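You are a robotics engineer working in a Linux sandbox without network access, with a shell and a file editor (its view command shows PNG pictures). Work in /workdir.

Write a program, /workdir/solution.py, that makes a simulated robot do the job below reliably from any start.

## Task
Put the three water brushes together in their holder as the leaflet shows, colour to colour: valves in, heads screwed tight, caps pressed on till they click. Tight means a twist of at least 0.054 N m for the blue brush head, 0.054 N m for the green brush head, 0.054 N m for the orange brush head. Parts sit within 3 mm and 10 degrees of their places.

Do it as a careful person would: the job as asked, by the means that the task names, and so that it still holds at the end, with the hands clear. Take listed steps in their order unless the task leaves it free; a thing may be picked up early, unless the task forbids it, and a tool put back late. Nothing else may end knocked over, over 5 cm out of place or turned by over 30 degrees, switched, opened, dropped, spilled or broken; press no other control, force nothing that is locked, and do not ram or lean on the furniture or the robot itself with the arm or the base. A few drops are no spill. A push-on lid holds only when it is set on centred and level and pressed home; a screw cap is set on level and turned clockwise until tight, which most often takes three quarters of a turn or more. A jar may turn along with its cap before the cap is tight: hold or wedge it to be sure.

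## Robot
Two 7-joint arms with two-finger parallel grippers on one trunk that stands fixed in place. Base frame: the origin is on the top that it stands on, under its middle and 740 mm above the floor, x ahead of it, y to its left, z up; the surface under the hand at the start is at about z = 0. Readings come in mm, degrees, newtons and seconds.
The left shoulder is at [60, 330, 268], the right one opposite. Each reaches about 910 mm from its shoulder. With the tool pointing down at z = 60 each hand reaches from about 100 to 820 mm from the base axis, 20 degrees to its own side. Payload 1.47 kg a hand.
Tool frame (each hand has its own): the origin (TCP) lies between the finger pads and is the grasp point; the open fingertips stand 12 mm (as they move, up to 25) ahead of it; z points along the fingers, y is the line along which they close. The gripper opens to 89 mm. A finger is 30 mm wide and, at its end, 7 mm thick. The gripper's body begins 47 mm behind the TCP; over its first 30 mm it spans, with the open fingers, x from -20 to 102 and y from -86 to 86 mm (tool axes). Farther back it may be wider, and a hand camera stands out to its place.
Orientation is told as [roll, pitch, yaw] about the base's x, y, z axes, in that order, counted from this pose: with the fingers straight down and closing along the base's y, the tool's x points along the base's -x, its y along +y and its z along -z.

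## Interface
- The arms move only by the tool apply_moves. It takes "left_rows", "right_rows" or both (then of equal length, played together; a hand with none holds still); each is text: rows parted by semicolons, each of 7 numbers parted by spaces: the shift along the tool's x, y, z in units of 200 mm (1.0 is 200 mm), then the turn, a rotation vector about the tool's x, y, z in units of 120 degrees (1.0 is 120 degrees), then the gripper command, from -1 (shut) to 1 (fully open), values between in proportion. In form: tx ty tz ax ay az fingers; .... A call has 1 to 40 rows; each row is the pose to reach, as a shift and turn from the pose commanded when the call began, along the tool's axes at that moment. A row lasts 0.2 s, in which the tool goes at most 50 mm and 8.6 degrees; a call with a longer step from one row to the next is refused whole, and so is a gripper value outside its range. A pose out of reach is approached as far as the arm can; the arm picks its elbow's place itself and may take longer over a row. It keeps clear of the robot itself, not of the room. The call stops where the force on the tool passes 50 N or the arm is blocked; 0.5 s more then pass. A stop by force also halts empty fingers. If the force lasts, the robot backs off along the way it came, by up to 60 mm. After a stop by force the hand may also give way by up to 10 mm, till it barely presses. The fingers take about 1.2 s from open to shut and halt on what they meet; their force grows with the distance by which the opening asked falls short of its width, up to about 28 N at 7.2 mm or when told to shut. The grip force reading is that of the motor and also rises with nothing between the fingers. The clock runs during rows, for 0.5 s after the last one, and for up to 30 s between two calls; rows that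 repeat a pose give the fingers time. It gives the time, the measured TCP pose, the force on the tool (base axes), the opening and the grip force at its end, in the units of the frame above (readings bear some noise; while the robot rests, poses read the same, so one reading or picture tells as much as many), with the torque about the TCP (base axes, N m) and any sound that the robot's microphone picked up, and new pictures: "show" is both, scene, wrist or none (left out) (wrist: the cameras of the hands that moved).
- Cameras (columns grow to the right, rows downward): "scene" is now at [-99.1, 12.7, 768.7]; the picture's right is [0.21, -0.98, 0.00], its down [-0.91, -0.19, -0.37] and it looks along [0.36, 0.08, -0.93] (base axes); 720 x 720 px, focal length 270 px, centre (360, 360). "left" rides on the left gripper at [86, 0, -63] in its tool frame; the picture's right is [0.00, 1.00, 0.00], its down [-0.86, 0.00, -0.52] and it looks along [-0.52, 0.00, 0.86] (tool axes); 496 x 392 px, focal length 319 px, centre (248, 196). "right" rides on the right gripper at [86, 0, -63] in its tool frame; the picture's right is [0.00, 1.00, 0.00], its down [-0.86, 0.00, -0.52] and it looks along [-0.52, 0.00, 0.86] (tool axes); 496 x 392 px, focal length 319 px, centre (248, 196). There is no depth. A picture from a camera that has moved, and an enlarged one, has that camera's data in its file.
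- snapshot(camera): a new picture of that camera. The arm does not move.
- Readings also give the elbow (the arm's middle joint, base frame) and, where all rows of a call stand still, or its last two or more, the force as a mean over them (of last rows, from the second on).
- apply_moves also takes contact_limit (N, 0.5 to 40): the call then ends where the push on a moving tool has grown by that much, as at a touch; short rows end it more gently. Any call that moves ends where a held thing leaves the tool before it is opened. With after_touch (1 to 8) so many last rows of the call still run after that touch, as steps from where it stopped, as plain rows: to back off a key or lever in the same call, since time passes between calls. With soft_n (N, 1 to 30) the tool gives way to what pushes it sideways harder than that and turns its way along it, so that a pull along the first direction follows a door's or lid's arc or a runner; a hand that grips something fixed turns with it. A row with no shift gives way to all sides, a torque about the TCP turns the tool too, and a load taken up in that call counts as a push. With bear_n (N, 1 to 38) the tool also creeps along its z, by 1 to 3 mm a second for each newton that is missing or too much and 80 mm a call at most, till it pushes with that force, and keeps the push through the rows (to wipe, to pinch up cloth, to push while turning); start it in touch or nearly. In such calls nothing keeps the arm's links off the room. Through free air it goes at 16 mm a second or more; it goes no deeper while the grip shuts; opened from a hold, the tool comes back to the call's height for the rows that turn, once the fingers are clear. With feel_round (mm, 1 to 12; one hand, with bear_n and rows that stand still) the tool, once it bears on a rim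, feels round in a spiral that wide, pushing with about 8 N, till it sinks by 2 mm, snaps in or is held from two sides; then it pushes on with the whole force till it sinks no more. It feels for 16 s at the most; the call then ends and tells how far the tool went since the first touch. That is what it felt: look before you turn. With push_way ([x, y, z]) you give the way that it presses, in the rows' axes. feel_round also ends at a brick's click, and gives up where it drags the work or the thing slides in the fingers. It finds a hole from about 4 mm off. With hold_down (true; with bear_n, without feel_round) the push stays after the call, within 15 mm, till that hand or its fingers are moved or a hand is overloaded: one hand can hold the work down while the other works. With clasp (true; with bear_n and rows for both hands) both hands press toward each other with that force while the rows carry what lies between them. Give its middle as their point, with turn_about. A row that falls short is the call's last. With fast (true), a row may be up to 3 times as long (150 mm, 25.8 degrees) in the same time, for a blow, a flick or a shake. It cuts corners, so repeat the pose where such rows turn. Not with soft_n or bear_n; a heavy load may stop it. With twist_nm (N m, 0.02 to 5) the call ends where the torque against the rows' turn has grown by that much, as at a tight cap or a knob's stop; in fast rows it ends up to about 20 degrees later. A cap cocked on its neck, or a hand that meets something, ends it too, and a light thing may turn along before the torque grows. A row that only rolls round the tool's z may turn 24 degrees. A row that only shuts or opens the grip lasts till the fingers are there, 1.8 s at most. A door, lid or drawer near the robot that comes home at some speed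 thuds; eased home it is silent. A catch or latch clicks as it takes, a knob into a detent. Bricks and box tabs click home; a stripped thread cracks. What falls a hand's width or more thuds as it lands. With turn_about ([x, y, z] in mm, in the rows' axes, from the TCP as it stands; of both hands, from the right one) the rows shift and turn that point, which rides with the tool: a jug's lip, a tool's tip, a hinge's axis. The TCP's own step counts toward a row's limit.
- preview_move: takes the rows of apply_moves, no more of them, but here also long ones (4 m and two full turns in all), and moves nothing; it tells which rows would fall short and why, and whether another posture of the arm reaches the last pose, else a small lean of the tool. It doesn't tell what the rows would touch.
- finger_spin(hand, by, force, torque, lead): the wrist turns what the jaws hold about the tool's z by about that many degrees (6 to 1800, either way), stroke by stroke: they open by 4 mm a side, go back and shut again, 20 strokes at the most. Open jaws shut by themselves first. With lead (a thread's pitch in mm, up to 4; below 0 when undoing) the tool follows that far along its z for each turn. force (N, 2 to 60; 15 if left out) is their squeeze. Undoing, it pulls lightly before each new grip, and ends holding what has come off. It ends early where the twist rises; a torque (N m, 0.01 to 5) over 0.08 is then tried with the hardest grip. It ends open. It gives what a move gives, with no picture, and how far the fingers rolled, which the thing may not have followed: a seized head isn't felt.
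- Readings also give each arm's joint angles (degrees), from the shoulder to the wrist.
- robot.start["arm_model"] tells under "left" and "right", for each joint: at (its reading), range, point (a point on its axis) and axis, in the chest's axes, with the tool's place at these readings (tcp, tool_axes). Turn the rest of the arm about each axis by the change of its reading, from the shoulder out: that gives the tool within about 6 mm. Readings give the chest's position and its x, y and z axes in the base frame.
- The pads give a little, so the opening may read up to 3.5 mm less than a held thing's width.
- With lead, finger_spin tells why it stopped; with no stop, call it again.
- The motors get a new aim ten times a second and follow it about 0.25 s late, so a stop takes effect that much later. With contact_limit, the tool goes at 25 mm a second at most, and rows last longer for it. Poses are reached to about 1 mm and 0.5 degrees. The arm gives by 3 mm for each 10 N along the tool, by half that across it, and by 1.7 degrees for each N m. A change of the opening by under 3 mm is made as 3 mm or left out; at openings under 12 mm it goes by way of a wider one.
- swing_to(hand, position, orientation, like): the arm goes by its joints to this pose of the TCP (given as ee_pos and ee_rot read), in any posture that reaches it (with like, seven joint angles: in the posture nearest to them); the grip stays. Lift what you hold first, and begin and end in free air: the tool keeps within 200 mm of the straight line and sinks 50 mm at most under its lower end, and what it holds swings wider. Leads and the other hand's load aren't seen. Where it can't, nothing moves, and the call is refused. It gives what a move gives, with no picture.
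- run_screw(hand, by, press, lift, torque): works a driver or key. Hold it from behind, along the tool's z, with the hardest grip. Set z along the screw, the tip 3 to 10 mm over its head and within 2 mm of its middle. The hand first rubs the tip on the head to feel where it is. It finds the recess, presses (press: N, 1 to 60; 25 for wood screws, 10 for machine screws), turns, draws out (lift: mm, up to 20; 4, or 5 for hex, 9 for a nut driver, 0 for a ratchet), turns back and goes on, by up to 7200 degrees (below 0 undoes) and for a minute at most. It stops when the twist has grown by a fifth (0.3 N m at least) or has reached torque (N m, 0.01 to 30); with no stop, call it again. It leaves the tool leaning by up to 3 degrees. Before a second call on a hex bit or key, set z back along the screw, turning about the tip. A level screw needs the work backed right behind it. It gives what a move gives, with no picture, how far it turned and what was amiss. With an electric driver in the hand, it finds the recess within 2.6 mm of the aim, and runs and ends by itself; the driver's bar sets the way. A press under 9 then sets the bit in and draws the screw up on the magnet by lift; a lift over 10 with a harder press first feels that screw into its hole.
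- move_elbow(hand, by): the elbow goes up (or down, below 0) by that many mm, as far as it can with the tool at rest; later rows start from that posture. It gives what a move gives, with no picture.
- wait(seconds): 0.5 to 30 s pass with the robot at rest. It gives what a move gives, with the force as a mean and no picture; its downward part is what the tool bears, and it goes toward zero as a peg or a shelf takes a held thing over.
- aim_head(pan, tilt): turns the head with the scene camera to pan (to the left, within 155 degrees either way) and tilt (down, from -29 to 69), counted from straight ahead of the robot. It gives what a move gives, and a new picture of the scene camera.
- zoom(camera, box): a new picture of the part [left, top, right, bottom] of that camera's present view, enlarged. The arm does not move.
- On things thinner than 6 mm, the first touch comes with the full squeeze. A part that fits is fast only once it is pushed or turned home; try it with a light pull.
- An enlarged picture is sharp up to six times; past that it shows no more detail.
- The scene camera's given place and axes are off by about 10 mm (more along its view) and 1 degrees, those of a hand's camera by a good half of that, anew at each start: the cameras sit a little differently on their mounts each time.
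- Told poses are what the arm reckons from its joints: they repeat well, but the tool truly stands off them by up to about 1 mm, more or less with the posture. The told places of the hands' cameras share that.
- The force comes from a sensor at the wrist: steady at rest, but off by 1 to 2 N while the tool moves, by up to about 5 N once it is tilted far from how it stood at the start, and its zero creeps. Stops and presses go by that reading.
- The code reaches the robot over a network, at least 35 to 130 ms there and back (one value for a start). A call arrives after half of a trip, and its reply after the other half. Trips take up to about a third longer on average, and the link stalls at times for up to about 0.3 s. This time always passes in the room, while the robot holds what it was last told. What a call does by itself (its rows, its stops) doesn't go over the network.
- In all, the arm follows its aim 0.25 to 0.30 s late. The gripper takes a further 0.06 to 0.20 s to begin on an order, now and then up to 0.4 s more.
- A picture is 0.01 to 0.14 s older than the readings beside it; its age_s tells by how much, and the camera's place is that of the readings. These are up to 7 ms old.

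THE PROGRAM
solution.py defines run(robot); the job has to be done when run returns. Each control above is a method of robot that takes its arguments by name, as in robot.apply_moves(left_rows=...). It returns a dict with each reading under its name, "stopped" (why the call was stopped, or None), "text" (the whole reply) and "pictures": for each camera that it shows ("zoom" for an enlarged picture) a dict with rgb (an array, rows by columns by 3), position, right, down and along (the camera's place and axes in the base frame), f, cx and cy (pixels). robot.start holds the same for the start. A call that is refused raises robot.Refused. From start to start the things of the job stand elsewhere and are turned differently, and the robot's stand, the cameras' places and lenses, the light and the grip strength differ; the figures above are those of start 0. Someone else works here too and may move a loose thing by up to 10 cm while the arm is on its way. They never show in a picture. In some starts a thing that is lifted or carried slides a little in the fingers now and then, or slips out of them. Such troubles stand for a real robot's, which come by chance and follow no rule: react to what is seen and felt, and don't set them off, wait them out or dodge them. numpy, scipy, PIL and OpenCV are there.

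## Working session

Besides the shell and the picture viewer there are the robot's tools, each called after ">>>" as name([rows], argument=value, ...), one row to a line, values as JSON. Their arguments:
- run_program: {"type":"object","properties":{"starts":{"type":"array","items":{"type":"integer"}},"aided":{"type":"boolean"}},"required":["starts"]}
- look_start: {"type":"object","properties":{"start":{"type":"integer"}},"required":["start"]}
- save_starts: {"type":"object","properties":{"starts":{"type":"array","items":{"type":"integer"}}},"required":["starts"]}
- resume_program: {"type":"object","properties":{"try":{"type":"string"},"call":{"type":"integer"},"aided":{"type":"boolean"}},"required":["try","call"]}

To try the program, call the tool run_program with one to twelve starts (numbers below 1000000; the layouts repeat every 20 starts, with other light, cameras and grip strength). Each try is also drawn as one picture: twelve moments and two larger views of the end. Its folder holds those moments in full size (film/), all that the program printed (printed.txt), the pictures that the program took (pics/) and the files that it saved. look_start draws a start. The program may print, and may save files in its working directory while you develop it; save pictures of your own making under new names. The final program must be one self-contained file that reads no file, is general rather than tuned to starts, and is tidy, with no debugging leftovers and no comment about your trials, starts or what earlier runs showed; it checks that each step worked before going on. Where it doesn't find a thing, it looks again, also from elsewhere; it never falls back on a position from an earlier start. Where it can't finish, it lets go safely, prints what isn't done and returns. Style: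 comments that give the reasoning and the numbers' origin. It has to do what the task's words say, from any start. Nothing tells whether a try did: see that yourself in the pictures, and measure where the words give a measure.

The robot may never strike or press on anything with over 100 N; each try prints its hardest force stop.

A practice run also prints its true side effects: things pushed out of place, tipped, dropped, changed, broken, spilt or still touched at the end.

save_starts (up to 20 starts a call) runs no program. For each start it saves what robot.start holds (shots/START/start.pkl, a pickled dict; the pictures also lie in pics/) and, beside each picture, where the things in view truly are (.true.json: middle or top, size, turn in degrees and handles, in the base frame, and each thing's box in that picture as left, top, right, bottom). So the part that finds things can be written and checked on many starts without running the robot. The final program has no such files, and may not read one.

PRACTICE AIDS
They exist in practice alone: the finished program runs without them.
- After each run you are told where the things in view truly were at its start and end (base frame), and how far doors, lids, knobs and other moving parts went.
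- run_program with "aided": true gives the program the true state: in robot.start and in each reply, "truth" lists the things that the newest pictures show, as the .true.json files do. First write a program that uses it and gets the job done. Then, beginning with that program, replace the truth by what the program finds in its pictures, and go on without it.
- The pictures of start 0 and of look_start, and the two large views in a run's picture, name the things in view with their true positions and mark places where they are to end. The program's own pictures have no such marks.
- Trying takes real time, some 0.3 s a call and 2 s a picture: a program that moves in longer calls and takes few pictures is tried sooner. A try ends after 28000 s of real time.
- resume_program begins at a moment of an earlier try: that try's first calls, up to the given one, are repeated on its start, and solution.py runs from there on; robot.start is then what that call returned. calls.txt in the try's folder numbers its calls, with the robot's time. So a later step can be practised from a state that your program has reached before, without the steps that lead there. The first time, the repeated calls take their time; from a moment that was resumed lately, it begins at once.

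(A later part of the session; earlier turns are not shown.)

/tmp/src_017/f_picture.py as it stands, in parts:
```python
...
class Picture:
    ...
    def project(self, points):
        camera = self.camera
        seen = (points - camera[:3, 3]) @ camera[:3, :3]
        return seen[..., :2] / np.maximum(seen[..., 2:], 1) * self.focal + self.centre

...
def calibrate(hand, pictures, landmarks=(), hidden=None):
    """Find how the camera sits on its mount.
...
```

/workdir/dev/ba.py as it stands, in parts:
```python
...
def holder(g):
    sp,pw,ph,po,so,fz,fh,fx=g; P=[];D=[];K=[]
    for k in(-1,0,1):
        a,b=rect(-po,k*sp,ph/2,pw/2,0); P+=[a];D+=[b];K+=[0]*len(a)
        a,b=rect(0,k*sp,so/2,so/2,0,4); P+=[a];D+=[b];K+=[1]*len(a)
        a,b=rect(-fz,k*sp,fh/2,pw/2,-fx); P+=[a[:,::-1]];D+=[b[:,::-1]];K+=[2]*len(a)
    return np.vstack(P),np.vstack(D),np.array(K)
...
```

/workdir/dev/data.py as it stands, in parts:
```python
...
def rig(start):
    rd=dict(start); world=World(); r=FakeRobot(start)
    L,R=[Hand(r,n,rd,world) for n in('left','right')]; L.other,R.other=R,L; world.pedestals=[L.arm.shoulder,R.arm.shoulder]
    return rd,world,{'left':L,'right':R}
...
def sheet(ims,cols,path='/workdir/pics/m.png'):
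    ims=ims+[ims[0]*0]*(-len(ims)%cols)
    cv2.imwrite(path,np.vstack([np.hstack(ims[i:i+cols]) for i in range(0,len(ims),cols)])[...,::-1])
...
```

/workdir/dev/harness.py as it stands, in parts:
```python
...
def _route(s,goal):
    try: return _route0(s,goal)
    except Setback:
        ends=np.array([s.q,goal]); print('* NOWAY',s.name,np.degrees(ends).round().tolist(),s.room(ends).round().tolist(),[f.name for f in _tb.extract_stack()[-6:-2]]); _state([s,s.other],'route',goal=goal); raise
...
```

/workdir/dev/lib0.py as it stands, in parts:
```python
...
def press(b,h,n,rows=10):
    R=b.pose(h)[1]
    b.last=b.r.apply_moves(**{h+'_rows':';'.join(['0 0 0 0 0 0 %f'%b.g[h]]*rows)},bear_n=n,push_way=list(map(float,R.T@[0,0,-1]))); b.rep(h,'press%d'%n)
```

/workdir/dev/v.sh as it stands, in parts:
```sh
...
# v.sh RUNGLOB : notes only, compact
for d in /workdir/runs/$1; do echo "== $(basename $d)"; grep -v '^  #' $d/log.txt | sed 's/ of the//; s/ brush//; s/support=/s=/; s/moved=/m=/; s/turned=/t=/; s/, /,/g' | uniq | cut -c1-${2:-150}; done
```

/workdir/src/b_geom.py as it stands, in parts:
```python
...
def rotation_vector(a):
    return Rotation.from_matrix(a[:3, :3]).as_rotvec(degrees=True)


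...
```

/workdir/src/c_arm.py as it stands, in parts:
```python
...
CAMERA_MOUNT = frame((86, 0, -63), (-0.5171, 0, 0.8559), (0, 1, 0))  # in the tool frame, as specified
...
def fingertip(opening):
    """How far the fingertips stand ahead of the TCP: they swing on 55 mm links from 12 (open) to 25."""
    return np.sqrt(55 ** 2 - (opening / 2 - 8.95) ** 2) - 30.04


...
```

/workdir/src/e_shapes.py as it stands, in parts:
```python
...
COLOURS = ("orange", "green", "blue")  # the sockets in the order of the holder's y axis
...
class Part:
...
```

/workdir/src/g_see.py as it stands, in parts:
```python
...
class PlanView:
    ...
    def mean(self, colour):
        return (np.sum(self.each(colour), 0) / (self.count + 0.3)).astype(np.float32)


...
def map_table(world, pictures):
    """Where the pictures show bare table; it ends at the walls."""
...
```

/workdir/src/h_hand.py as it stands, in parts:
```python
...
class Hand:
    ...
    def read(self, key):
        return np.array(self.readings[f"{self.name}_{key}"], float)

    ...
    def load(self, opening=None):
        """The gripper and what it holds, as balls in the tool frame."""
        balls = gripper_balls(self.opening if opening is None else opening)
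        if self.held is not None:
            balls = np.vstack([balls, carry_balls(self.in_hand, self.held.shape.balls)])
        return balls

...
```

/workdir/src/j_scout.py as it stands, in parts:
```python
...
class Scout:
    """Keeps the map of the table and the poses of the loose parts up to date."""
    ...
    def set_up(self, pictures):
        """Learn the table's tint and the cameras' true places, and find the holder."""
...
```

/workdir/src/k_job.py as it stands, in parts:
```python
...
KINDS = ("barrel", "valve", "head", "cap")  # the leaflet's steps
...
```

```bash
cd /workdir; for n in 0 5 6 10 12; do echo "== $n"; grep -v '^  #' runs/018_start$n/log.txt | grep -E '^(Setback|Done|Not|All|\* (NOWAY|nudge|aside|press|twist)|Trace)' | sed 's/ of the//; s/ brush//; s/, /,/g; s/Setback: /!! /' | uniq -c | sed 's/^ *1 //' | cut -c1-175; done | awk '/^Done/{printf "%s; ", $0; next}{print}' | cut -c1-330
```

```text
== 0
* aside orange barrel at=[480.0,-126.75,7.5] axis=[-0.0,-1.0,0.0]
* aside blue head at=[399.26,-144.26,9.96] axis=[-0.7,0.7,-0.14]
* aside blue cap at=[289.09,290.91,10.25] axis=[0.71,-0.71,0.0]
Done: orange barrel; Done: green barrel; * NOWAY right [[-2.0,-34.0,-0.0,105.0,-0.0,109.0,-2.0],[42.0,65.0,38.0,67.0,13.0,94.0,-127.0]] [188.0,-35.0] ['mount','pick','look_before_touching','go_to']
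!! there is no clear way for the arm
* NOWAY right [[-2.0,-34.0,-0.0,105.0,-0.0,109.0,-2.0],[63.0,58.0,0.0,64.0,40.0,103.0,-141.0]] [188.0,-35.0] ['mount','pick','look_before_touching','go_to']
!! there is no clear way for the arm
* NOWAY right [[-2.0,-34.0,-0.0,105.0,-0.0,109.0,-2.0],[80.0,63.0,-32.0,62.0,63.0,115.0,-149.0]] [188.0,-35.0] ['mount','pick','look_before_touching','go_to']
!! there is no clear way for the arm
* aside blue barrel at=[514.12,-234.12,7.5] axis=[-0.71,0.71,0.0]
Done: blue barrel; !! the valve orange is not where it was
Done: valve orange; Done: valve green; Done: valve blue; * twist twist=0.11 tight=True
Done: orange head; * NOWAY left [[21.0,-8.0,-6.0,109.0,28.0,97.0,-24.0],[-2.0,-24.0,-0.0,82.0,-0.0,123.0,-2.0]] [-50.0,-31.0] ['screw_tight','from_above','go_to','park']
* NOWAY right [[67.0,64.0,29.0,40.0,-40.0,128.0,-18.0],[-2.0,-35.0,-0.0,105.0,-0.0,110.0,-2.0]] [-50.0,175.0] ['screw_tight','from_above','go_to','park']
!! there is no clear way for the arm
* NOWAY left [[21.0,-8.0,-6.0,109.0,28.0,97.0,-24.0],[-2.0,-24.0,-0.0,82.0,-0.0,123.0,-2.0]] [-50.0,-31.0] ['screw_tight','from_above','go_to','park']
* NOWAY right [[67.0,64.0,29.0,40.0,-40.0,128.0,-18.0],[-2.0,-35.0,-0.0,105.0,-0.0,110.0,-2.0]] [-50.0,175.0] ['screw_tight','from_above','go_to','park']
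!! there is no clear way for the arm
* NOWAY left [[21.0,-8.0,-6.0,109.0,28.0,97.0,-24.0],[-2.0,-24.0,-0.0,82.0,-0.0,123.0,-2.0]] [-50.0,-31.0] ['screw_tight','from_above','go_to','park']
* NOWAY right [[67.0,64.0,29.0,40.0,-40.0,128.0,-18.0],[-2.0,-35.0,-0.0,105.0,-0.0,110.0,-2.0]] [-50.0,175.0] ['screw_tight','from_above','go_to','park']
!! there is no clear way for the arm
* NOWAY left [[21.0,-8.0,-6.0,109.0,28.0,97.0,-24.0],[-2.0,-24.0,-0.0,82.0,-0.0,123.0,-2.0]] [-50.0,-31.0] ['screw_tight','from_above','go_to','park']
* NOWAY right [[67.0,64.0,29.0,40.0,-40.0,128.0,-18.0],[-2.0,-35.0,-0.0,105.0,-0.0,110.0,-2.0]] [-50.0,175.0] ['screw_tight','from_above','go_to','park']
!! there is no clear way for the arm
* NOWAY left [[21.0,-8.0,-6.0,109.0,28.0,97.0,-24.0],[-2.0,-24.0,-0.0,82.0,-0.0,123.0,-2.0]] [-50.0,-31.0] ['screw_tight','from_above','go_to','park']
* NOWAY right [[67.0,64.0,29.0,40.0,-40.0,128.0,-18.0],[-2.0,-35.0,-0.0,105.0,-0.0,110.0,-2.0]] [-50.0,175.0] ['screw_tight','from_above','go_to','park']
!! there is no clear way for the arm
* NOWAY left [[21.0,-8.0,-6.0,109.0,28.0,97.0,-24.0],[-2.0,-24.0,-0.0,82.0,-0.0,123.0,-2.0]] [-50.0,-31.0] ['screw_tight','from_above','go_to','park']
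* NOWAY right [[67.0,64.0,29.0,40.0,-40.0,128.0,-18.0],[-2.0,-35.0,-0.0,105.0,-0.0,110.0,-2.0]] [-50.0,175.0] ['screw_tight','from_above','go_to','park']
!! there is no clear way for the arm
* NOWAY right [[67.0,64.0,29.0,40.0,-40.0,128.0,-18.0],[-2.0,-35.0,-0.0,105.0,-0.0,110.0,-2.0]] [-50.0,175.0] ['pick','look_before_touching','go_to','park']
* NOWAY left [[21.0,-8.0,-6.0,109.0,28.0,97.0,-24.0],[-2.0,-24.0,-0.0,82.0,-0.0,123.0,-2.0]] [-50.0,-31.0] ['pick','look_before_touching','go_to','park']
!! there is no clear way for the arm
* NOWAY right [[67.0,64.0,29.0,40.0,-40.0,128.0,-18.0],[-2.0,-35.0,-0.0,105.0,-0.0,110.0,-2.0]] [-50.0,175.0] ['pick','look_before_touching','go_to','park']
* NOWAY left [[21.0,-8.0,-6.0,109.0,28.0,97.0,-24.0],[-2.0,-24.0,-0.0,82.0,-0.0,123.0,-2.0]] [-50.0,-31.0] ['pick','look_before_touching','go_to','park']
!! there is no clear way for the arm
* NOWAY right [[67.0,64.0,29.0,40.0,-40.0,128.0,-18.0],[-2.0,-35.0,-0.0,105.0,-0.0,110.0,-2.0]] [-50.0,175.0] ['pick','look_before_touching','go_to','park']
* NOWAY left [[21.0,-8.0,-6.0,109.0,28.0,97.0,-24.0],[-2.0,-24.0,-0.0,82.0,-0.0,123.0,-2.0]] [-50.0,-31.0] ['pick','look_before_touching','go_to','park']
!! there is no clear way for the arm
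* NOWAY right [[67.0,64.0,29.0,40.0,-40.0,128.0,-18.0],[-2.0,-35.0,-0.0,105.0,-0.0,110.0,-2.0]] [-50.0,175.0] ['pick','look_before_touching','go_to','park']
* NOWAY left [[21.0,-8.0,-6.0,109.0,28.0,97.0,-24.0],[-2.0,-24.0,-0.0,82.0,-0.0,123.0,-2.0]] [-50.0,-31.0] ['pick','look_before_touching','go_to','park']
!! there is no clear way for the arm
* NOWAY right [[67.0,64.0,29.0,40.0,-40.0,128.0,-18.0],[-2.0,-35.0,-0.0,105.0,-0.0,110.0,-2.0]] [-50.0,175.0] ['pick','look_before_touching','go_to','park']
* NOWAY left [[21.0,-8.0,-6.0,109.0,28.0,97.0,-24.0],[-2.0,-24.0,-0.0,82.0,-0.0,123.0,-2.0]] [-50.0,-31.0] ['pick','look_before_touching','go_to','park']
!! there is no clear way for the arm
* NOWAY right [[67.0,64.0,29.0,40.0,-40.0,128.0,-18.0],[-2.0,-35.0,-0.0,105.0,-0.0,110.0,-2.0]] [-50.0,175.0] ['pick','look_before_touching','go_to','park']
* NOWAY left [[21.0,-8.0,-6.0,109.0,28.0,97.0,-24.0],[-2.0,-24.0,-0.0,82.0,-0.0,123.0,-2.0]] [-50.0,-31.0] ['pick','look_before_touching','go_to','park']
!! there is no clear way for the arm
* NOWAY left [[21.0,-8.0,-6.0,109.0,28.0,97.0,-24.0],[-2.0,-24.0,-0.0,82.0,-0.0,123.0,-2.0]] [-50.0,-31.0] ['pick','look_before_touching','go_to','park']
* NOWAY right [[67.0,64.0,29.0,40.0,-40.0,128.0,-18.0],[-2.0,-35.0,-0.0,105.0,-0.0,110.0,-2.0]] [-50.0,175.0] ['pick','look_before_touching','go_to','park']
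!! there is no clear way for the arm
* NOWAY left [[21.0,-8.0,-6.0,109.0,28.0,97.0,-24.0],[-2.0,-24.0,-0.0,82.0,-0.0,123.0,-2.0]] [-50.0,-31.0] ['pick','look_before_touching','go_to','park']
* NOWAY right [[67.0,64.0,29.0,40.0,-40.0,128.0,-18.0],[-2.0,-35.0,-0.0,105.0,-0.0,110.0,-2.0]] [-50.0,175.0] ['pick','look_before_touching','go_to','park']
!! there is no clear way for the arm
* NOWAY left [[21.0,-8.0,-6.0,109.0,28.0,97.0,-24.0],[-2.0,-24.0,-0.0,82.0,-0.0,123.0,-2.0]] [-50.0,-31.0] ['pick','look_before_touching','go_to','park']
* NOWAY right [[67.0,64.0,29.0,40.0,-40.0,128.0,-18.0],[-2.0,-35.0,-0.0,105.0,-0.0,110.0,-2.0]] [-50.0,175.0] ['pick','look_before_touching','go_to','park']
!! there is no clear way for the arm
* NOWAY left [[21.0,-8.0,-6.0,109.0,28.0,97.0,-24.0],[-2.0,-24.0,-0.0,82.0,-0.0,123.0,-2.0]] [-50.0,-31.0] ['pick','look_before_touching','go_to','park']
* NOWAY right [[67.0,64.0,29.0,40.0,-40.0,128.0,-18.0],[-2.0,-35.0,-0.0,105.0,-0.0,110.0,-2.0]] [-50.0,175.0] ['pick','look_before_touching','go_to','park']
!! there is no clear way for the arm
* NOWAY left [[21.0,-8.0,-6.0,109.0,28.0,97.0,-24.0],[-2.0,-24.0,-0.0,82.0,-0.0,123.0,-2.0]] [-50.0,-31.0] ['pick','look_before_touching','go_to','park']
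* NOWAY right [[67.0,64.0,29.0,40.0,-40.0,128.0,-18.0],[-2.0,-35.0,-0.0,105.0,-0.0,110.0,-2.0]] [-50.0,175.0] ['pick','look_before_touching','go_to','park']
!! there is no clear way for the arm
* NOWAY left [[21.0,-8.0,-6.0,109.0,28.0,97.0,-24.0],[-2.0,-24.0,-0.0,82.0,-0.0,123.0,-2.0]] [-50.0,-31.0] ['pick','look_before_touching','go_to','park']
* NOWAY right [[67.0,64.0,29.0,40.0,-40.0,128.0,-18.0],[-2.0,-35.0,-0.0,105.0,-0.0,110.0,-2.0]] [-50.0,175.0] ['pick','look_before_touching','go_to','park']
!! there is no clear way for the arm
* NOWAY right [[67.0,64.0,29.0,40.0,-40.0,128.0,-18.0],[-2.0,-35.0,-0.0,105.0,-0.0,110.0,-2.0]] [-50.0,175.0] ['run','leave','go_to','park']
      2 * NOWAY left [[21.0,-8.0,-6.0,109.0,28.0,97.0,-24.0],[-2.0,-24.0,-0.0,82.0,-0.0,123.0,-2.0]] [-50.0,-31.0] ['run','leave','go_to','park']
* NOWAY right [[67.0,64.0,29.0,40.0,-40.0,128.0,-18.0],[-2.0,-35.0,-0.0,105.0,-0.0,110.0,-2.0]] [-50.0,175.0] ['run','leave','go_to','park']
Not done: green head,blue head,orange cap,green cap,blue cap
== 5
* nudge green cap stroke=[-3.51,48.87,-0.0] rolls=False
* aside orange head at=[185.74,-130.74,9.96] axis=[0.7,-0.7,-0.14]
* NOWAY right [[-1.0,-35.0,-0.0,105.0,-0.0,109.0,-2.0],[74.0,-22.0,2.0,152.0,-57.0,33.0,-31.0]] [188.0,10.0] ['mount','set_in','post_observer','take_view']
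* NOWAY right [[-1.0,-35.0,-0.0,105.0,-0.0,109.0,-2.0],[31.0,-27.0,42.0,151.0,-36.0,22.0,-5.0]] [188.0,25.0] ['mount','set_in','post_observer','take_view']
* NOWAY right [[54.0,-26.0,18.0,165.0,-113.0,19.0,14.0],[-2.0,-34.0,-0.0,105.0,-0.0,110.0,-2.0]] [31.0,188.0] ['close_picture','take_view','go_to','park']
Done: orange barrel; Done: green barrel; Done: blue barrel; Done: valve orange; Done: valve green; Done: valve blue; * twist twist=0.0 tight=True
Done: orange head; * twist twist=0.11 tight=True
Done: green head; * twist twist=0.09 tight=True
Done: blue head; * press push=22.5 heard=snap
Done: orange cap; * press push=19.2 heard=snap
Done: green cap; * NOWAY right [[63.0,35.0,26.0,128.0,-118.0,94.0,-25.0],[-2.0,-34.0,-0.0,105.0,-0.0,110.0,-2.0]] [13.0,175.0] ['press_home','from_above','go_to','park']
* press push=25.3 heard=snap
Done: blue cap; All threees are put together.
== 6
* nudge orange head stroke=[35.63,-5.13,0.0] rolls=True
* aside orange head at=[499.26,-105.74,9.96] axis=[-0.7,-0.7,-0.14]
* aside green head at=[182.24,100.0,9.96] axis=[-0.99,0.0,-0.14]
* nudge green cap stroke=[45.09,19.18,0.0] rolls=False
* aside green cap at=[155.0,222.5,10.25] axis=[-0.0,-1.0,0.0]
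Done: orange barrel; Done: green barrel; Done: blue barrel; Done: valve orange; Done: valve green; Done: valve blue; * twist twist=0.04 tight=True
Done: orange head; !! the robot refused swing_to: it found no way there; nothing moved
!! the fingers met something on their way to the green head
* NOWAY left [[31.0,-34.0,18.0,156.0,15.0,68.0,92.0],[47.0,-33.0,78.0,168.0,-20.0,47.0,131.0]] [47.0,-2.0] ['mount','pick','look_before_touching','go_to']
!! there is no clear way for the arm
* twist twist=0.11 tight=True
Done: green head; * twist twist=0.08 tight=True
Done: blue head; * press push=22.5 heard=snap
Done: orange cap; * press push=13.1 heard=snap
Done: green cap; * press push=18.6 heard=snap
Done: blue cap; All threees are put together.
== 10
* nudge orange head stroke=[2.91,23.82,-0.0] rolls=True
* nudge orange head stroke=[2.2,23.9,-0.0] rolls=True
* nudge orange head stroke=[0.96,11.96,-0.0] rolls=True
* nudge orange head stroke=[-0.92,11.96,-0.0] rolls=True
* nudge orange head stroke=[0.03,24.0,-0.0] rolls=True
* nudge orange head stroke=[-0.06,12.0,-0.0] rolls=True
* aside orange head at=[135.74,5.74,9.96] axis=[0.7,0.7,-0.14]
* aside blue head at=[102.76,150.0,9.96] axis=[0.99,0.0,-0.14]
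* NOWAY left [[17.0,-28.0,22.0,153.0,16.0,79.0,107.0],[90.0,-11.0,54.0,155.0,-24.0,83.0,155.0]] [108.0,22.0] ['inspect','close_picture','take_view','go_to']
Done: orange barrel; Done: green barrel; Done: blue barrel; !! the robot refused swing_to: it found no way there; nothing moved
Done: valve orange; !! the valve green is not where it was
Done: valve green; !! the valve blue is not where it was
!! the fingers did not shut on the valve blue as they should
      4 !! the valve blue is not where it was
* twist twist=0.07 tight=True
Done: orange head; * twist twist=0.01 tight=True
Done: green head; * NOWAY right [[-2.0,-34.0,-0.0,105.0,-0.0,110.0,-2.0],[69.0,-44.0,1.0,167.0,-74.0,23.0,-33.0]] [188.0,31.0] ['mount','set_in','post_observer','take_view']
* NOWAY right [[75.0,-44.0,2.0,168.0,-71.0,35.0,-76.0],[-2.0,-34.0,-0.0,105.0,-0.0,110.0,-2.0]] [30.0,188.0] ['press_home','from_above','go_to','park']
* press push=24.2 heard=snap
Done: orange cap; * press push=22.4 heard=
!! the green cap has not clicked
* press push=22.6 heard=
!! the green cap has not clicked
* press push=22.4 heard=
!! the green cap has not clicked
* press push=22.7 heard=
!! the green cap has not clicked
* press push=21.6 heard=
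!! the green cap has not clicked
* press push=21.6 heard=
!! the green cap has not clicked
Not done: valve blue,blue head,green cap,blue cap
== 12
* aside green head at=[480.0,-97.76,9.96] axis=[-0.0,-0.99,-0.14]
Done: orange barrel; !! the green barrel cannot be set in as it is held
* aside green barrel at=[155.0,223.25,7.5] axis=[-0.0,-1.0,0.0]
Done: green barrel; Done: blue barrel; Done: valve orange; Done: valve green; Done: valve blue; * twist twist=0.09 tight=True
Done: orange head; * twist twist=0.09 tight=True
Done: green head; * twist twist=0.02 tight=False
* twist twist=0.0 tight=False
* twist twist=0.02 tight=False
      3 !! stopped in row 3 (left hand): the arm was blocked (forearm on something outside); the commanded pose is now the measured one
!! stopped in row 2 (left hand): the arm was blocked (forearm on something outside); the commanded pose is now the measured one
* twist twist=0.0 tight=True
Done: blue head; * press push=20.2 heard=snap
Done: orange cap; * press push=14.7 heard=snap
Done: green cap; * press push=14.9 heard=snap
Done: blue cap; All threees are put together.
```

```bash
cd /workdir; head -c 5000 runs/018_start15/log.txt | cut -c1-200 | head -50; grep -v '^  #' runs/018_start15/log.txt | uniq -c | head -12 | cut -c1-200
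```

```text
  #1 t4 swing_ r [309.6, -339.9, 479.6] [0.0, 0.2, -179.9] F [0.0, 0.0, -0.1] Tz 0.0 w 88.9 q [-2, -35, 0, 105, 0, 109, -2] {'like': [-1.8, -34.5, -0.2, 105.0, -0.1, 109.5, -2.1]}  
  #2 t5 apply_ l [393.6, 452.7, 302.2] [0.1, -0.1, -0.1] F [0.2, -0.1, 0.2] Tz 0.0 w 88.9 q [-44, -26, 20, 128, 9, 77, 151]   
  #3 t7 swing_ l [406.5, 382.8, 474.6] [5.2, 12.5, -29.5] F [-0.3, 0.0, 0.2] Tz -0.01 w 88.9 q [-17, -12, 13, 87, -9, 112, 143] {'like': [-17.1, -11.7, 13.8, 87.3, -9.2, 111.6, 143.4]}  
  #4 t8 swing_ l [415.2, 304.4, 335.1] [7.9, 26.8, -54.9] F [-0.8, -0.1, 0.2] Tz -0.05 w 88.9 q [10, -12, 8, 113, -21, 96, 142] {'like': [11.4, -12.4, 7.0, 113.4, -20.7, 95.5, 142.3]}  
  #5 t9 apply_ l [414.4, 305.6, 315.2] [7.8, 26.7, -54.8] F [-0.3, -0.3, -0.1] Tz -0.02 w 88.9 q [10, -12, 8, 117, -20, 92, 143]   
  #6 snapshot left
  #7 t10 apply_ l [414.2, 304.5, 335.7] [7.9, 26.6, -54.8] F [0.0, 0.1, -0.1] Tz -0.01 w 88.9 q [10, -12, 8, 114, -20, 96, 142]   
  #8 t13 swing_ l [322.9, 304.8, 347.1] [-20.3, 17.8, -129.6] F [-0.5, 0.0, 0.1] Tz -0.03 w 88.9 q [27, -32, -1, 127, -22, 100, 79] {'like': [28.5, -31.5, -1.6, 127.3, -22.1, 100.6, 80.1]}  
  #9 t14 apply_ l [323.0, 304.8, 327.2] [-20.4, 17.9, -129.5] F [-0.2, -0.3, 0.1] Tz -0.01 w 88.9 q [27, -32, -1, 131, -22, 98, 80]   
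  #10 snapshot left
  #11 t15 apply_ l [322.6, 304.9, 347.8] [-20.2, 17.8, -129.5] F [-0.5, 0.1, 0.0] Tz -0.04 w 88.9 q [26, -32, 0, 127, -22, 100, 79]   
  #12 t17 swing_ l [387.7, 128.4, 333.0] [11.2, 30.4, -83.1] F [-0.8, -0.4, 0.2] Tz -0.07 w 88.9 q [37, -7, 11, 109, -25, 96, 143] {'like': [40.0, -6.9, 8.0, 109.6, -25.7, 95.6, 143.2]}  
  #13 t18 apply_ l [386.9, 129.0, 313.5] [11.2, 30.4, -83.1] F [-0.5, -0.6, 0.1] Tz -0.03 w 88.9 q [37, -7, 11, 112, -25, 93, 144]   
  #14 snapshot left
  #15 t19 apply_ l [386.9, 128.9, 332.8] [11.1, 30.4, -83.2] F [-0.2, -0.1, 0.1] Tz -0.03 w 88.9 q [37, -7, 11, 110, -25, 96, 143]   
  #16 t21 swing_ l [314.2, 135.2, 345.8] [-19.0, 18.9, -129.2] F [0.0, -0.5, -0.1] Tz -0.02 w 88.9 q [45, -13, 3, 111, -14, 104, 102] {'like': [49.8, -12.6, -0.6, 110.5, -14.6, 104.6, 102.5]}  
  #17 t22 apply_ l [314.7, 134.8, 326.3] [-19.1, 18.9, -129.0] F [-0.3, -0.4, 0.3] Tz -0.02 w 88.9 q [45, -13, 4, 114, -14, 101, 102]   
  #18 snapshot left
  #19 t23 apply_ l [314.4, 133.8, 347.2] [-19.0, 18.9, -129.0] F [-0.4, -0.2, 0.1] Tz -0.03 w 88.9 q [45, -13, 4, 110, -14, 104, 102]   
  #20 t26 swing_ l [309.9, 339.6, 480.3] [0.0, -0.1, 179.9] F [0.3, -0.3, 0.5] Tz -0.01 w 88.9 q [-2, -34, 0, 105, 0, 110, -2] {'like': [-1.8, -34.5, -0.2, 105.0, -0.1, 109.5, -2.1]}  
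  #21 t30 swing_ r [422.0, 10.9, 339.1] [5.0, 22.5, -26.5] F [-0.2, 0.4, -0.2] Tz 0.0 w 88.9 q [34, 8, -2, 91, 22, 89, -122] {'like': [35.0, 8.1, -2.6, 90.5, 22.2, 89.1, -122.1]}  
  #22 t30 apply_ r [421.9, 10.6, 319.8] [5.0, 22.5, -26.5] F [-0.2, 0.2, -0.3] Tz -0.01 w 88.9 q [34, 8, -1, 94, 22, 86, -123]   
  #23 snapshot right
  #24 t32 apply_ r [422.0, 10.2, 338.3] [4.9, 22.5, -26.6] F [-0.2, 0.4, -0.7] Tz 0.0 w 88.9 q [34, 8, -1, 91, 22, 89, -122]   
  #25 t36 swing_ r [300.6, 10.4, 331.6] [-10.5, 12.2, -154.9] F [0.5, 0.1, -0.5] Tz 0.01 w 88.9 q [53, -24, 0, 129, 4, 60, 25] {'like': [55.1, -24.5, -1.9, 128.5, 3.3, 60.4, 25.6]}  
  #26 snapshot right
  #27 t38 swing_ r [358.3, -120.4, 327.4] [-5.1, 38.2, 148.6] F [0.1, 0.3, 0.2] Tz -0.04 w 88.9 q [46, -33, 9, 139, -35, 68, 95] {'like': [48.0, -32.6, 6.9, 138.9, -36.7, 68.6, 96.3]}  
  #28 t39 apply_ r [358.9, -120.5, 307.3] [-5.1, 38.2, 148.1] F [0.4, 0.2, 0.0] Tz -0.03 w 88.9 q [45, -32, 9, 142, -36, 65, 97]   
  #29 snapshot right
  #30 t40 apply_ r [358.5, -121.6, 327.5] [-5.2, 38.1, 148.1] F [0.5, 0.5, -0.1] Tz -0.06 w 88.9 q [45, -33, 9, 139, -35, 68, 95]   
  #31 t42 swing_ r [308.3, -120.9, 332.9] [10.2, 10.8, 156.5] F [0.0, 0.1, 0.6] Tz 0.0 w 88.9 q [56, -25, -4, 124, -15, 89, 77] {'like': [55.4, -25.1, -4.4, 123.6, -14.7, 88.9, 77.2]}  
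  #32 snapshot right
  #33 t72 swing_ r [310.0, -340.0, 480.1] [0.2, 0.1, 180.0] F [0.4, 0.1, -0.1] Tz 0.0 w 88.9 q [-2, -34, 0, 105, 0, 110, -2] {'like': [-1.8, -34.5, -0.2, 105.0, -0.1, 109.5, -2.1]}  
  #34 t74 swing_ l [332.7, 424.4, 162.8] [7.7, -2.9, 155.8] F [0.1, 0.2, 0.3] Tz 0.01 w 88.9 q [-13, -26, -8, 151, 0, 62, -44] {'like': [-13.5, -25.2, -7.6, 151.0, 0.1, 61.7, -44.2]}  
  #35 zoom left
  #36 t77 swing_ l [276.5, 343.0, 150.8] [31.3, 11.2, 17.1] F [0.0, 0.3, -0.1] Tz 0.02 w 88.9 q [18, -23, -1, 154, -20, 78, -139] {'like': [16.8, -23.8, 0.3, 154.1, -19.9, 77.3, -139.7]}  
  #37 zoom left
  #38 t81 swing_ l [278.9, 122.2, 162.7] [2.5, -4.0, 32.4] F [-0.1, 0.0, 0.8] Tz 0.0 w 88.9 q [40, -28, 6, 154, -2, 55, -101] {'like': [40.3, -27.9, 5.7, 154.2, -1.9, 55.1, -101.0]}  
  #39 zoom left
  #40 t85 swing_ l [301.5, 177.6, 158.1] [2.5, -6.8, 177.1] F [-0.3, 0.1, 0.3] Tz 0.0 w 88.9 q [25, -28, 3, 154, 8, 59, 21] {'like': [25.9, -27.9, 2.8, 154.4, 7.3, 58.6, 21.3]}  
  #41 t88 swing_ l [315.1, 225.9, 159.4] [-16.5, -0.2, -38.7] F [0.3, 0.6, 0.2] Tz 0.0 w 88.9 q
      2 Setback: not to be seen: orange barrel, green barrel, blue barrel, orange head, blue head, green cap, blue cap
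      1 * look orange barrel support=[0.4] moved=[0.62, -2.37, -0.04] turned=[0.66, -0.72, -0.38]
      1 Setback: the orange barrel is not where it was
      5 Setback: the fingers cannot get at the orange barrel
      2 Setback: not to be seen: green barrel
      1 Setback: no camera can be brought near
      1 * look green barrel support=[0.1] moved=[1.16, 2.82, -0.41] turned=[0.63, -0.93, -0.36]
      1 Setback: the green barrel is not where it was
      2 Setback: not to be seen: green barrel
      6 Setback: not to be seen: blue barrel
      1 Not done: orange barrel, green barrel, blue barrel, valve of the orange brush, valve of the green brush, valve of the blue brush, orange head, green head, blue head, orange cap, green cap, blu
      1 cpu 2301 MB 496
```

```bash
cd /workdir; export OMP_NUM_THREADS=1; cat > dev/s.sh <<'EOF'
#!/bin/bash
# s.sh RUNGLOB : compact summary of setbacks and such
for d in /workdir/runs/$1; do echo "== $(basename $d)"; python3 - $d <<'PY'
import sys,re
out=[];n=0
for l in open(sys.argv[1]+'/log.txt'):
    m=re.match(r'  #(\d+)',l)
    if m:
        n=m.group(1)
        if 'REFUSED' in l or 'hardest press' in l or 'leant' in l or 'thud' in l or 'crack' in l: 
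            k=re.search(r"REFUSED.{0,30}|hardest press[^']*|thud|crack|\w+ leant",l).group(0)[:70]; out.append((n,k))
        continue
    l=l.strip().replace(' of the','').replace(' brush','').replace('Setback: ','!')
    if l.startswith('Done'): out.append((n,'+'+''.join(w[0] for w in l.split()[1:])))
    elif l.startswith('* NOWAY'): out.append((n,'NOWAY '+l.split()[2][0]+re.search(r"\] (\[-?\d.*?\]) ",l).group(1).replace('.0','')+l.split("'")[-6]))
    elif re.match(r'\* (nudge|aside)',l): out.append((n,' '.join(l.split()[1:4]).split(' at=')[0]))
    elif not l.startswith('*'): out.append((n,l[:90]))
seen={};res=[]
for n,k in out:
    seen[k]=seen.get(k,0)+1
    if seen[k]<=2 or k[0]=='+': res.append(k if k[0]=='+' else f'[{n} {k}]')
print(' '.join(res)); r={k[:40]:v for k,v in seen.items() if v>2 and k[0]!='+'}
if r: print('   repeated:',r)
PY
done
EOF
chmod +x dev/s.sh; cat > dev/t24.py <<'EOF'
exec(open('/workdir/dev/st.py').read())
import sys
def first_calls(run_,n):
    out=[]
    with open(f'/workdir/runs/{run_}/calls.pkl','rb') as f:
        for _ in range(n+1):
            c=pickle.load(f)
            if isinstance(c[2],dict):
                for p in c[2]['pictures'].values(): p['rgb']=cv2.imdecode(p['rgb'],1)
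            out.append(c)
    return out
def wides(run_,n=33):
    C=first_calls(run_,n); rd,world,H=rig(C[0][2]); W=[]
    for name,kw,r in C[1:]:
        if not isinstance(r,dict): continue
        rd.update(r)
        if name=='snapshot': W.append(Picture(r['pictures'][kw['camera']],H[kw['camera']]))
    world.parts=[Part(k,c) for k in KINDS for c in COLOURS]
    return world,H,W
if __name__=='__main__':
    world,H,W=wides(sys.argv[1]); sc=Scout(world,list(H.values())); sc.set_up(W)
    for h in H.values(): print(h.name,h.camera_error[:3,3],rotation_vector(h.camera_error),h.table_tint)
    print(world.holder[:3,3],rotation_vector(world.holder))
    map_table(world,W); print(world.walls)
    sheet([cv2.resize(p.rgb.clip(0,255).astype(np.uint8),(372,294)) for p in W],4)
EOF
python dev/t24.py 018_start15; sed -n 1,244p src/f_picture.py
```

```text
left [-5.96  8.    2.73] [ 0.34 -0.23 -0.11] [ 0.17 -0.16]
right [-7.2   0.56 -6.48] [ 0.03 -0.37 -0.21] [ 0.21 -0.18]
[365.15 140.21  39.33] [-0.   -0.   -0.21]
[732. 562.]

# ---------------------------------------------------------------------------------------------------
# Pictures, and fitting a known shape to them
# ---------------------------------------------------------------------------------------------------

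# Colours as (log red/green, log blue/green) less the same of the table, which cancels the light's and the
# camera's cast. The holder's and the peg board's wood has the tint of the pale orange parts.
TINTS = {"table": [(0.01, -0.01), (-0.05, 0.06)], "white": [(-0.16, 0.19)],
         "pale orange": [(0.14, -0.15)], "deep orange": [(0.52, -0.5), (0.42, -0.27)],
         "pale green": [(-0.48, -0.06)], "deep green": [(-0.84, -0.35), (-0.7, -0.22)],
         "pale blue": [(-0.38, 0.47)], "deep blue": [(-0.58, 0.77), (-0.46, 0.67)]}


def tint(rgb):
    logs = np.log(rgb + 6)  # the 6 keeps the grain of dark pixels from looking like colour
    return logs[..., ::2] - logs[..., 1:2]


def ramp(value, low, high):
    return np.clip((value - low) / (high - low), 0, 1)


def disc(radius):
    return cv2.getStructuringElement(cv2.MORPH_ELLIPSE, (2 * int(radius) + 1,) * 2)


class Picture:
    def __init__(self, data, hand):
        self.hand, self.rgb = hand, np.asarray(data["rgb"], np.float32)
        self.told = hand.camera_place(frame(data["position"], data["along"], data["right"]))
        self.focal, self.centre = data["f"], np.array([data["cx"], data["cy"]]) - 0.5
        self.size = np.array(self.rgb.shape[1::-1])
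        self.root = np.sqrt(self.rgb)  # the grain is about even on this scale
        (boxes, balls), (more_boxes, more_balls) = hand.screens(own=True), hand.other.screens()
        self.opening, self.screens = hand.opening, (boxes + more_boxes, np.vstack([balls, more_balls]))

    @property
    def camera(self):
        return self.told @ self.hand.camera_error

    def project(self, points):
        camera = self.camera
        seen = (points - camera[:3, 3]) @ camera[:3, :3]
        return seen[..., :2] / np.maximum(seen[..., 2:], 1) * self.focal + self.centre

    def sample(self, image, pixels):
        pixels = pixels.astype(np.float32)
        return cv2.remap(image, pixels[..., 0], pixels[..., 1], cv2.INTER_LINEAR, borderMode=cv2.BORDER_REPLICATE)

    def inside(self, pixels):
        return ((pixels > 2) & (pixels < self.size - 3)).all(-1)

    def likeness(self):
        """For each colour, how much each pixel looks like it, from 0 to 1."""
        smooth = cv2.GaussianBlur(self.rgb, (0, 0), 0.7 if self.focal < 500 else 1.2)
        tints = tint(smooth) - self.hand.table_tint
        odds = {name: np.exp(-np.min([np.linalg.norm(tints - t, axis=-1) for t in samples], 0) / 0.035)
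                for name, samples in TINTS.items()}
        total = sum(odds.values())
        maps = {name: value / total for name, value in odds.items()}
        light = smooth.max(-1) / np.percentile(smooth.max(-1), 78)
        # A shadow on wood is as dark as a valve, but keeps the wood's tint.
        coolness = tints[..., 1] - tints[..., 0]
        maps["black"] = ramp(light, 0.75, 0.45) * ramp(coolness, 0.05, 0.2) * (maps["white"] + maps["table"]) ** 0.3
        maps["white"] = maps["white"] * ramp(light, 0.45, 0.75)
        maps["table"] = maps["table"] * ramp(light, 0.2, 0.35)
        maps["finger"] = ramp(smooth.mean(-1), 105, 60)
        # From afar a standing valve is a white dot about 5 pixels wide in a dark ring about 10 wide.
        level = np.log(self.rgb[..., 2] + 6)
        undotted = cv2.morphologyEx(level, cv2.MORPH_OPEN, disc(4))
        ringed = np.minimum(level - undotted, 1.5 * cv2.morphologyEx(undotted, cv2.MORPH_BLACKHAT, disc(11)))
        maps["dot"] = cv2.dilate(ramp(ringed, 0.15, 0.6), disc(2))
        return {name: value.astype(np.float32) for name, value in maps.items()}

    def edges(self, pixels, normals, reach, colours):
        """Search along an outline's outward normals for where its colours end: the offsets, and how sure.

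        The colour says which edge is meant; the sharpest change of the raw picture nearby says where it lies.
        """
        pitch = max(0.25, reach / 32)
        steps = np.arange(-reach - 4, reach + 4, pitch)
        lines = pixels[:, None] + normals[:, None] * steps[:, None]
        side = normals[:, None, ::-1] * (1, -1)

        def along(image):
            return np.mean([self.sample(image, lines + k * side) for k in (-1, 0, 1)], 0)

        def smoothed(profiles, width, order):
            return ndimage.gaussian_filter1d(profiles, width / pitch, axis=1, order=order, mode="nearest") / pitch ** order

        like = sum(along(self.likeness[name]) * (colours == name)[:, None] for name in set(colours))
        width = max(1.5, reach / 5)
        ending = np.maximum(-2.5 * width * smoothed(like, width, 1), 0)  # a full step gives about 1
        ending += 0.1 * smoothed(like, width, 0)  # an edge against a like colour counts a little
        # Shadows and shading have soft edges; taking off the slope at a coarser scale leaves the sharp ones.
        raw, fine = along(self.root), max(0.7, pitch)
        change = 3 * fine * np.linalg.norm(smoothed(raw, fine, 1) - 0.8 * smoothed(raw, fine + 2.5, 1), axis=-1)
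        score = (ending + 0.08) ** 0.6 * ramp(change, 0.05, 1.5) ** 0.6 * (np.abs(steps) <= reach)
        # The outline moves as a whole, so the edges near its best common slide are preferred.
        slides = np.reshape(np.meshgrid(*[np.linspace(-reach, reach, 21)] * 2), (2, -1))
        spread = ndimage.maximum_filter1d(score, 1 + 2 * int(max(1, reach / 8) / pitch), axis=1)
        index = np.clip(np.round((normals @ slides - steps[0]) / pitch).astype(int), 0, len(steps) - 1)
        merit = np.take_along_axis(spread, index, 1).sum(0) * (1 - 0.05 * (slides ** 2).sum(0) / reach ** 2)
        score /= 1 + ((steps - (normals @ slides[:, merit.argmax()])[:, None]) / max(1.5, reach / 3)) ** 2
        near = np.abs(steps - steps[score.argmax(1), None]) <= max(1, pitch)
        rows, best = np.arange(len(pixels)), np.clip((change * near).argmax(1), 1, len(steps) - 2)
        a, b, c = (change[rows, best + k] for k in (-1, 0, 1))
        offsets = steps[best] + pitch * np.clip((a - c) / (2 * (a - 2 * b + c) - 1e-9), -1, 1)
        return offsets, ramp(ending[rows, best], -0.15, 0.25) * ramp(b, 0.08, 0.4)


def silhouette(pieces, place, picture):
    """Points along the outline of a body of convex pieces, with the outward normals in the picture."""
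    hulls, result = [], []
    for _, corners in pieces:
        pixels = picture.project(carry(place, corners)).astype(np.float32)
        order = cv2.convexHull(pixels, returnPoints=False)[:, 0]
        hulls.append((corners[np.r_[order, order[0]]], pixels[np.r_[order, order[0]]]))
    for index, (corners, pixels) in enumerate(hulls):
        sides = np.diff(pixels, axis=0) + 1e-6
        run = np.r_[0, np.cumsum(np.linalg.norm(sides, axis=1))]
        count = int(np.clip(run[-1] / 4, 12, 110))
        at = (np.arange(count) + 0.5) * run[-1] / count
        points = np.column_stack([np.interp(at, run, c) for c in corners.T])
        normals = unit(sides[np.searchsorted(run, at) - 1, ::-1] * (1, -1))
        beyond = picture.project(carry(place, points)) + 1.5 * normals
        free = np.ones(count, bool)
        for other, (_, hull) in enumerate(hulls):
            if other != index:
                outward = np.diff(hull, axis=0)[:, ::-1] * (1, -1)
                free &= (((beyond[:, None] - hull[:-1]) * outward).sum(-1) > 0).any(1)
        result.append((pieces[index][0], points[free], normals[free]))
    return result


class Sighting:
    """The edges that one picture shows near a model's outline, within a reach in mm."""

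    def __init__(self, outline, place, picture, reach, hidden=None):
        self.picture = picture
        self.scale = picture.focal / max(np.linalg.norm(place[:3, 3] - picture.camera[:3, 3]), 100)
        self.noise = max(0.6, reach * self.scale / 4)
        pieces = outline(place, picture)
        colours = np.concatenate([[colour] * len(points) for colour, points, _ in pieces])
        points, normals = (np.vstack([piece[k] for piece in pieces]) for k in (1, 2))
        pixels = picture.project(carry(place, points))
        keep = picture.inside(pixels)
        if hidden is not None:
            keep &= ~hidden(carry(place, points), picture)
        self.points, self.pixels, self.normals, self.sure = points[keep], pixels[keep], normals[keep], np.zeros(0)
        if keep.any():
            offsets, self.sure = picture.edges(self.pixels, self.normals, max(2.0, reach * self.scale), colours[keep])
            self.pixels += offsets[:, None] * self.normals

    def misses(self, place):
        return ((self.picture.project(carry(place, self.points)) - self.pixels) * self.normals).sum(1) / self.noise


def varied(place, change, pivot=0.0):
    """A pose shifted along its own axes and turned about a point on its z axis."""
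    return place @ shift(*change[:3]) @ shift(z=pivot) @ turn(*change[3:]) @ shift(z=-pivot)


def least_misses(misses, sure, change, spread):
    """One robust Gauss-Newton step that also keeps the change within its spread; with the misses left."""
    now = misses(change)
    slopes = np.column_stack([(misses(change + 0.01 * e) - now) / 0.01 for e in np.eye(len(change))])
    step, stiffness = np.zeros(len(change)), np.asarray(spread, float) ** -2
    for _ in range(8):
        # Neighbouring edge points err together, so six of them count as one measurement.
        weights = sure / (1 + (now + slopes @ step) ** 2) / 6
        step = -np.linalg.solve(slopes.T @ (weights[:, None] * slopes) + np.diag(stiffness),
                                slopes.T @ (weights * now) + stiffness * change)
    return change + step, now + slopes @ step


def fit(outline, start, pictures, spread, reaches, hidden=None, pivot=0.0, slack=0.7):
    """Move a model from its start pose till its outline lies on the edges in the pictures.

    outline(pose, picture) lists (colour, points, normals); spread says how far (mm along, degrees about the
    model's axes) the start may be off; each reach (mm) is one round of searching for the edges. Each
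    picture may slide by about slack mm, as the arm truly stands off its told pose by up to 1 mm.
    Gives the pose, and the share of the outline that lies on an edge.
    """
    def places(c):
        place = varied(start, c[:6], pivot)
        return [shift(*p.told[:3, :2] @ slide) @ place for p, slide in zip(pictures, c[6:].reshape(-1, 2))]

    change, support = np.zeros(6 + 2 * len(pictures)), 0.0
    for reach in reaches:
        seen = [Sighting(outline, place, picture, reach, hidden) for place, picture in zip(places(change), pictures)]
        sure = np.concatenate([[]] + [s.sure for s in seen])
        if len(sure) < 8:
            return start, 0.0
        change, left = least_misses(lambda c: np.concatenate([s.misses(p) for s, p in zip(seen, places(c))]),
                                    sure, change, np.r_[spread, np.full(2 * len(pictures), slack)])
        support = np.mean(sure / (1 + (left / 1.5) ** 4))
    return varied(start, change[:6], pivot), support


def calibrate(hand, pictures, landmarks=(), hidden=None):
    """Find how the camera sits on its mount.

    The open fingers, whose place in the tool frame is known, fix it for things near the hand. Landmarks
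    (outline, pose) that must stand still between the pictures fix its aim for things farther off.
    """
    y, tip = pictures[0].opening / 2, fingertip(pictures[0].opening)
    # The edges that stand against the background: the pad's end, its two long sides, the end's near side.
    edges = [((10, y, tip - 0.56), (-10, y, tip - 0.56), 12), ((-14.8, y, tip - 6), (-14.8, y, tip - 22), 12),
             ((16.1, y + 6.46, tip - 17), (16.1, y + 6.46, tip - 5), 12),
             ((15.1, y + 6, tip - 1.19), (15.1, y + 3, tip - 1.19), 3)]
    lines = [(np.linspace(a, b, n) * (1, side, 1), side) for a, b, n in edges for side in (-1, 1)]

    def fingers(place, picture):
        ways = [side * unit(np.diff(picture.project(p[:2]), axis=0)[0]) for p, side in lines]
        normals = [np.tile((-way[1], way[0]), (len(p), 1)) for way, (p, _) in zip(ways, lines)]
        return [("finger", np.vstack([p for p, _ in lines]), np.vstack(normals))]

    # The fingers stand still in all pictures, while the background averages out.
    still = copy.copy(pictures[0])
    still.rgb, still.told = np.mean([p.rgb for p in pictures], 0), CAMERA_MOUNT
    still.root = np.sqrt(still.rgb)
    still.__dict__.pop("likeness", None)
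    models = [(fingers, np.eye(4), [still], None)] + [(*mark, pictures, hidden) for mark in landmarks]
    change = np.zeros(6 * len(models))
    change[:6] = np.r_[hand.camera_error[:3, 3], rotation_vector(hand.camera_error)]

    def places(c):
        hand.camera_error = varied(np.eye(4), c[:6])
        return [np.eye(4)] + [varied(place, c[6 * k + 6:6 * k + 12]) for k, (_, place) in enumerate(landmarks)]

    def misses(c):
        return np.concatenate([s.misses(place) for place, some in zip(places(c), seen) for s in some])

    # The mount is specified to about 5 mm and half a degree; landmarks stand level on the table.
    spread = (5, 5, 8, 0.5, 0.5, 0.5) + (5, 5, 1, 0.1, 0.1, 2) * len(landmarks)
    for reach in (4, 3, 2, 1.5, 1, 0.6) if landmarks else (14, 10, 6, 3, 1.5, 0.8, 0.6):
        seen = [[Sighting(outline, place, p, reach if outline is not fingers or not landmarks else 0.6, hide)
                 for p in shown] for place, (outline, _, shown, hide) in zip(places(change), models)]
        sure = np.concatenate([s.sure * (4 if s.picture is still else 1) for some in seen for s in some])
        change, _ = least_misses(misses, sure, change, spread)
    return places(change)[1:]
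```

View /workdir/pics/m.png

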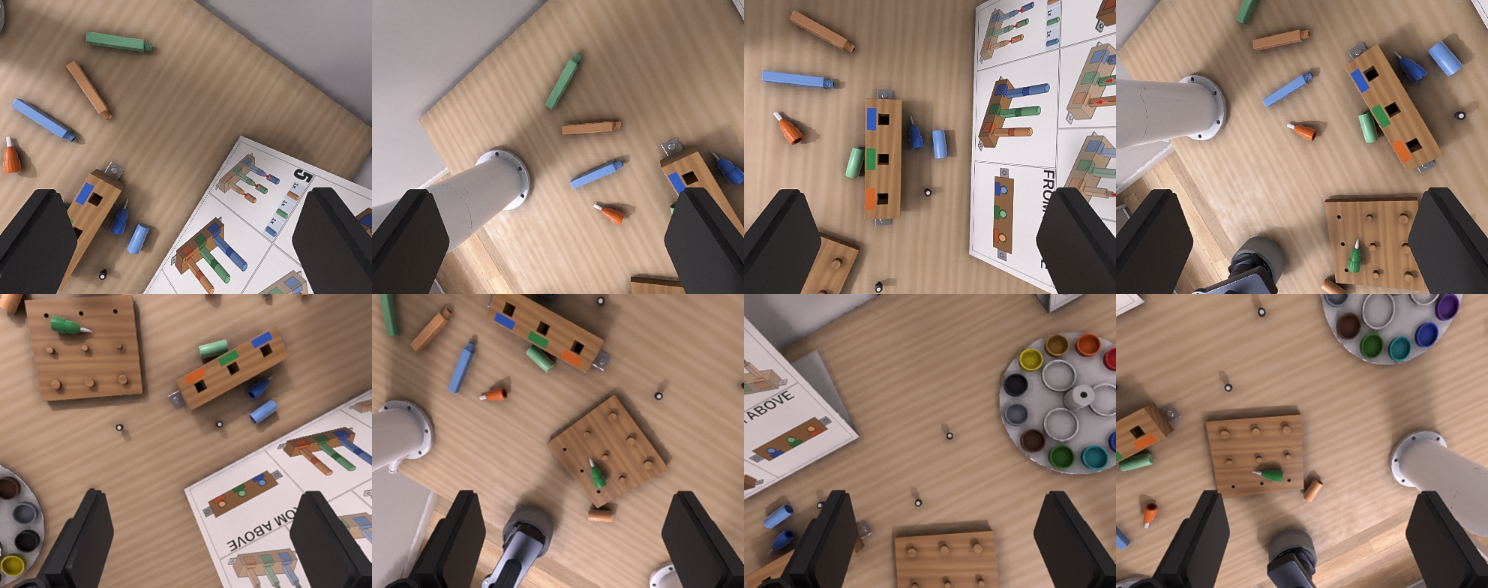

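```bash
cd /workdir; export OMP_NUM_THREADS=1; cat > dev/t25.py <<'EOF'
__name__='lib'; exec(open('/workdir/dev/t24.py').read())
w,cal=pickle.load(open('/tmp/w15.pkl','rb'))
for k,(e,t) in cal.items(): print('old',k,e[:3,3],rotation_vector(e),t)
print('old walls',w.walls)
world,H,W=wides('018_start15'); ims=[]
for h in H.values():
    own=[p for p in W if p.hand is h]; calibrate(h,own); print(h.name,h.camera_error[:3,3],rotation_vector(h.camera_error))
    p=copy.copy(own[0]); p.rgb=np.mean([q.rgb for q in own],0); p.told=CAMERA_MOUNT
    im=cv2.resize(p.rgb.clip(0,255).astype(np.uint8),None,fx=1.5,fy=1.5); y,tip=p.opening/2,fingertip(p.opening)
    for a,b in [((10, y, tip - 0.56), (-10, y, tip - 0.56)), ((-14.8, y, tip - 6), (-14.8, y, tip - 22)),((16.1, y + 6.46, tip - 17), (16.1, y + 6.46, tip - 5))]:
        for s in(-1,1):
            for q in (p.project(np.linspace(a,b,9)*(1,s,1))+.5)*1.5: cv2.circle(im,tuple(int(v) for v in q),1,(255,0,255),-1)
    ims.append(im[280:])
sheet(ims,2)
EOF
python dev/t25.py
```

```text
old left [ 0.87  6.52 16.42] [-1.08 -0.04  0.4 ] [ 0.17 -0.16]
old right [-7.31  0.57 -6.46] [ 0.03 -0.33 -0.25] [ 0.21 -0.18]
old walls [738. 538.]
left [-6.77  6.87  2.49] [-0.2   0.02  0.02]
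right [-6.66  0.59 -6.53] [ 0.05 -0.59 -0.13]
```

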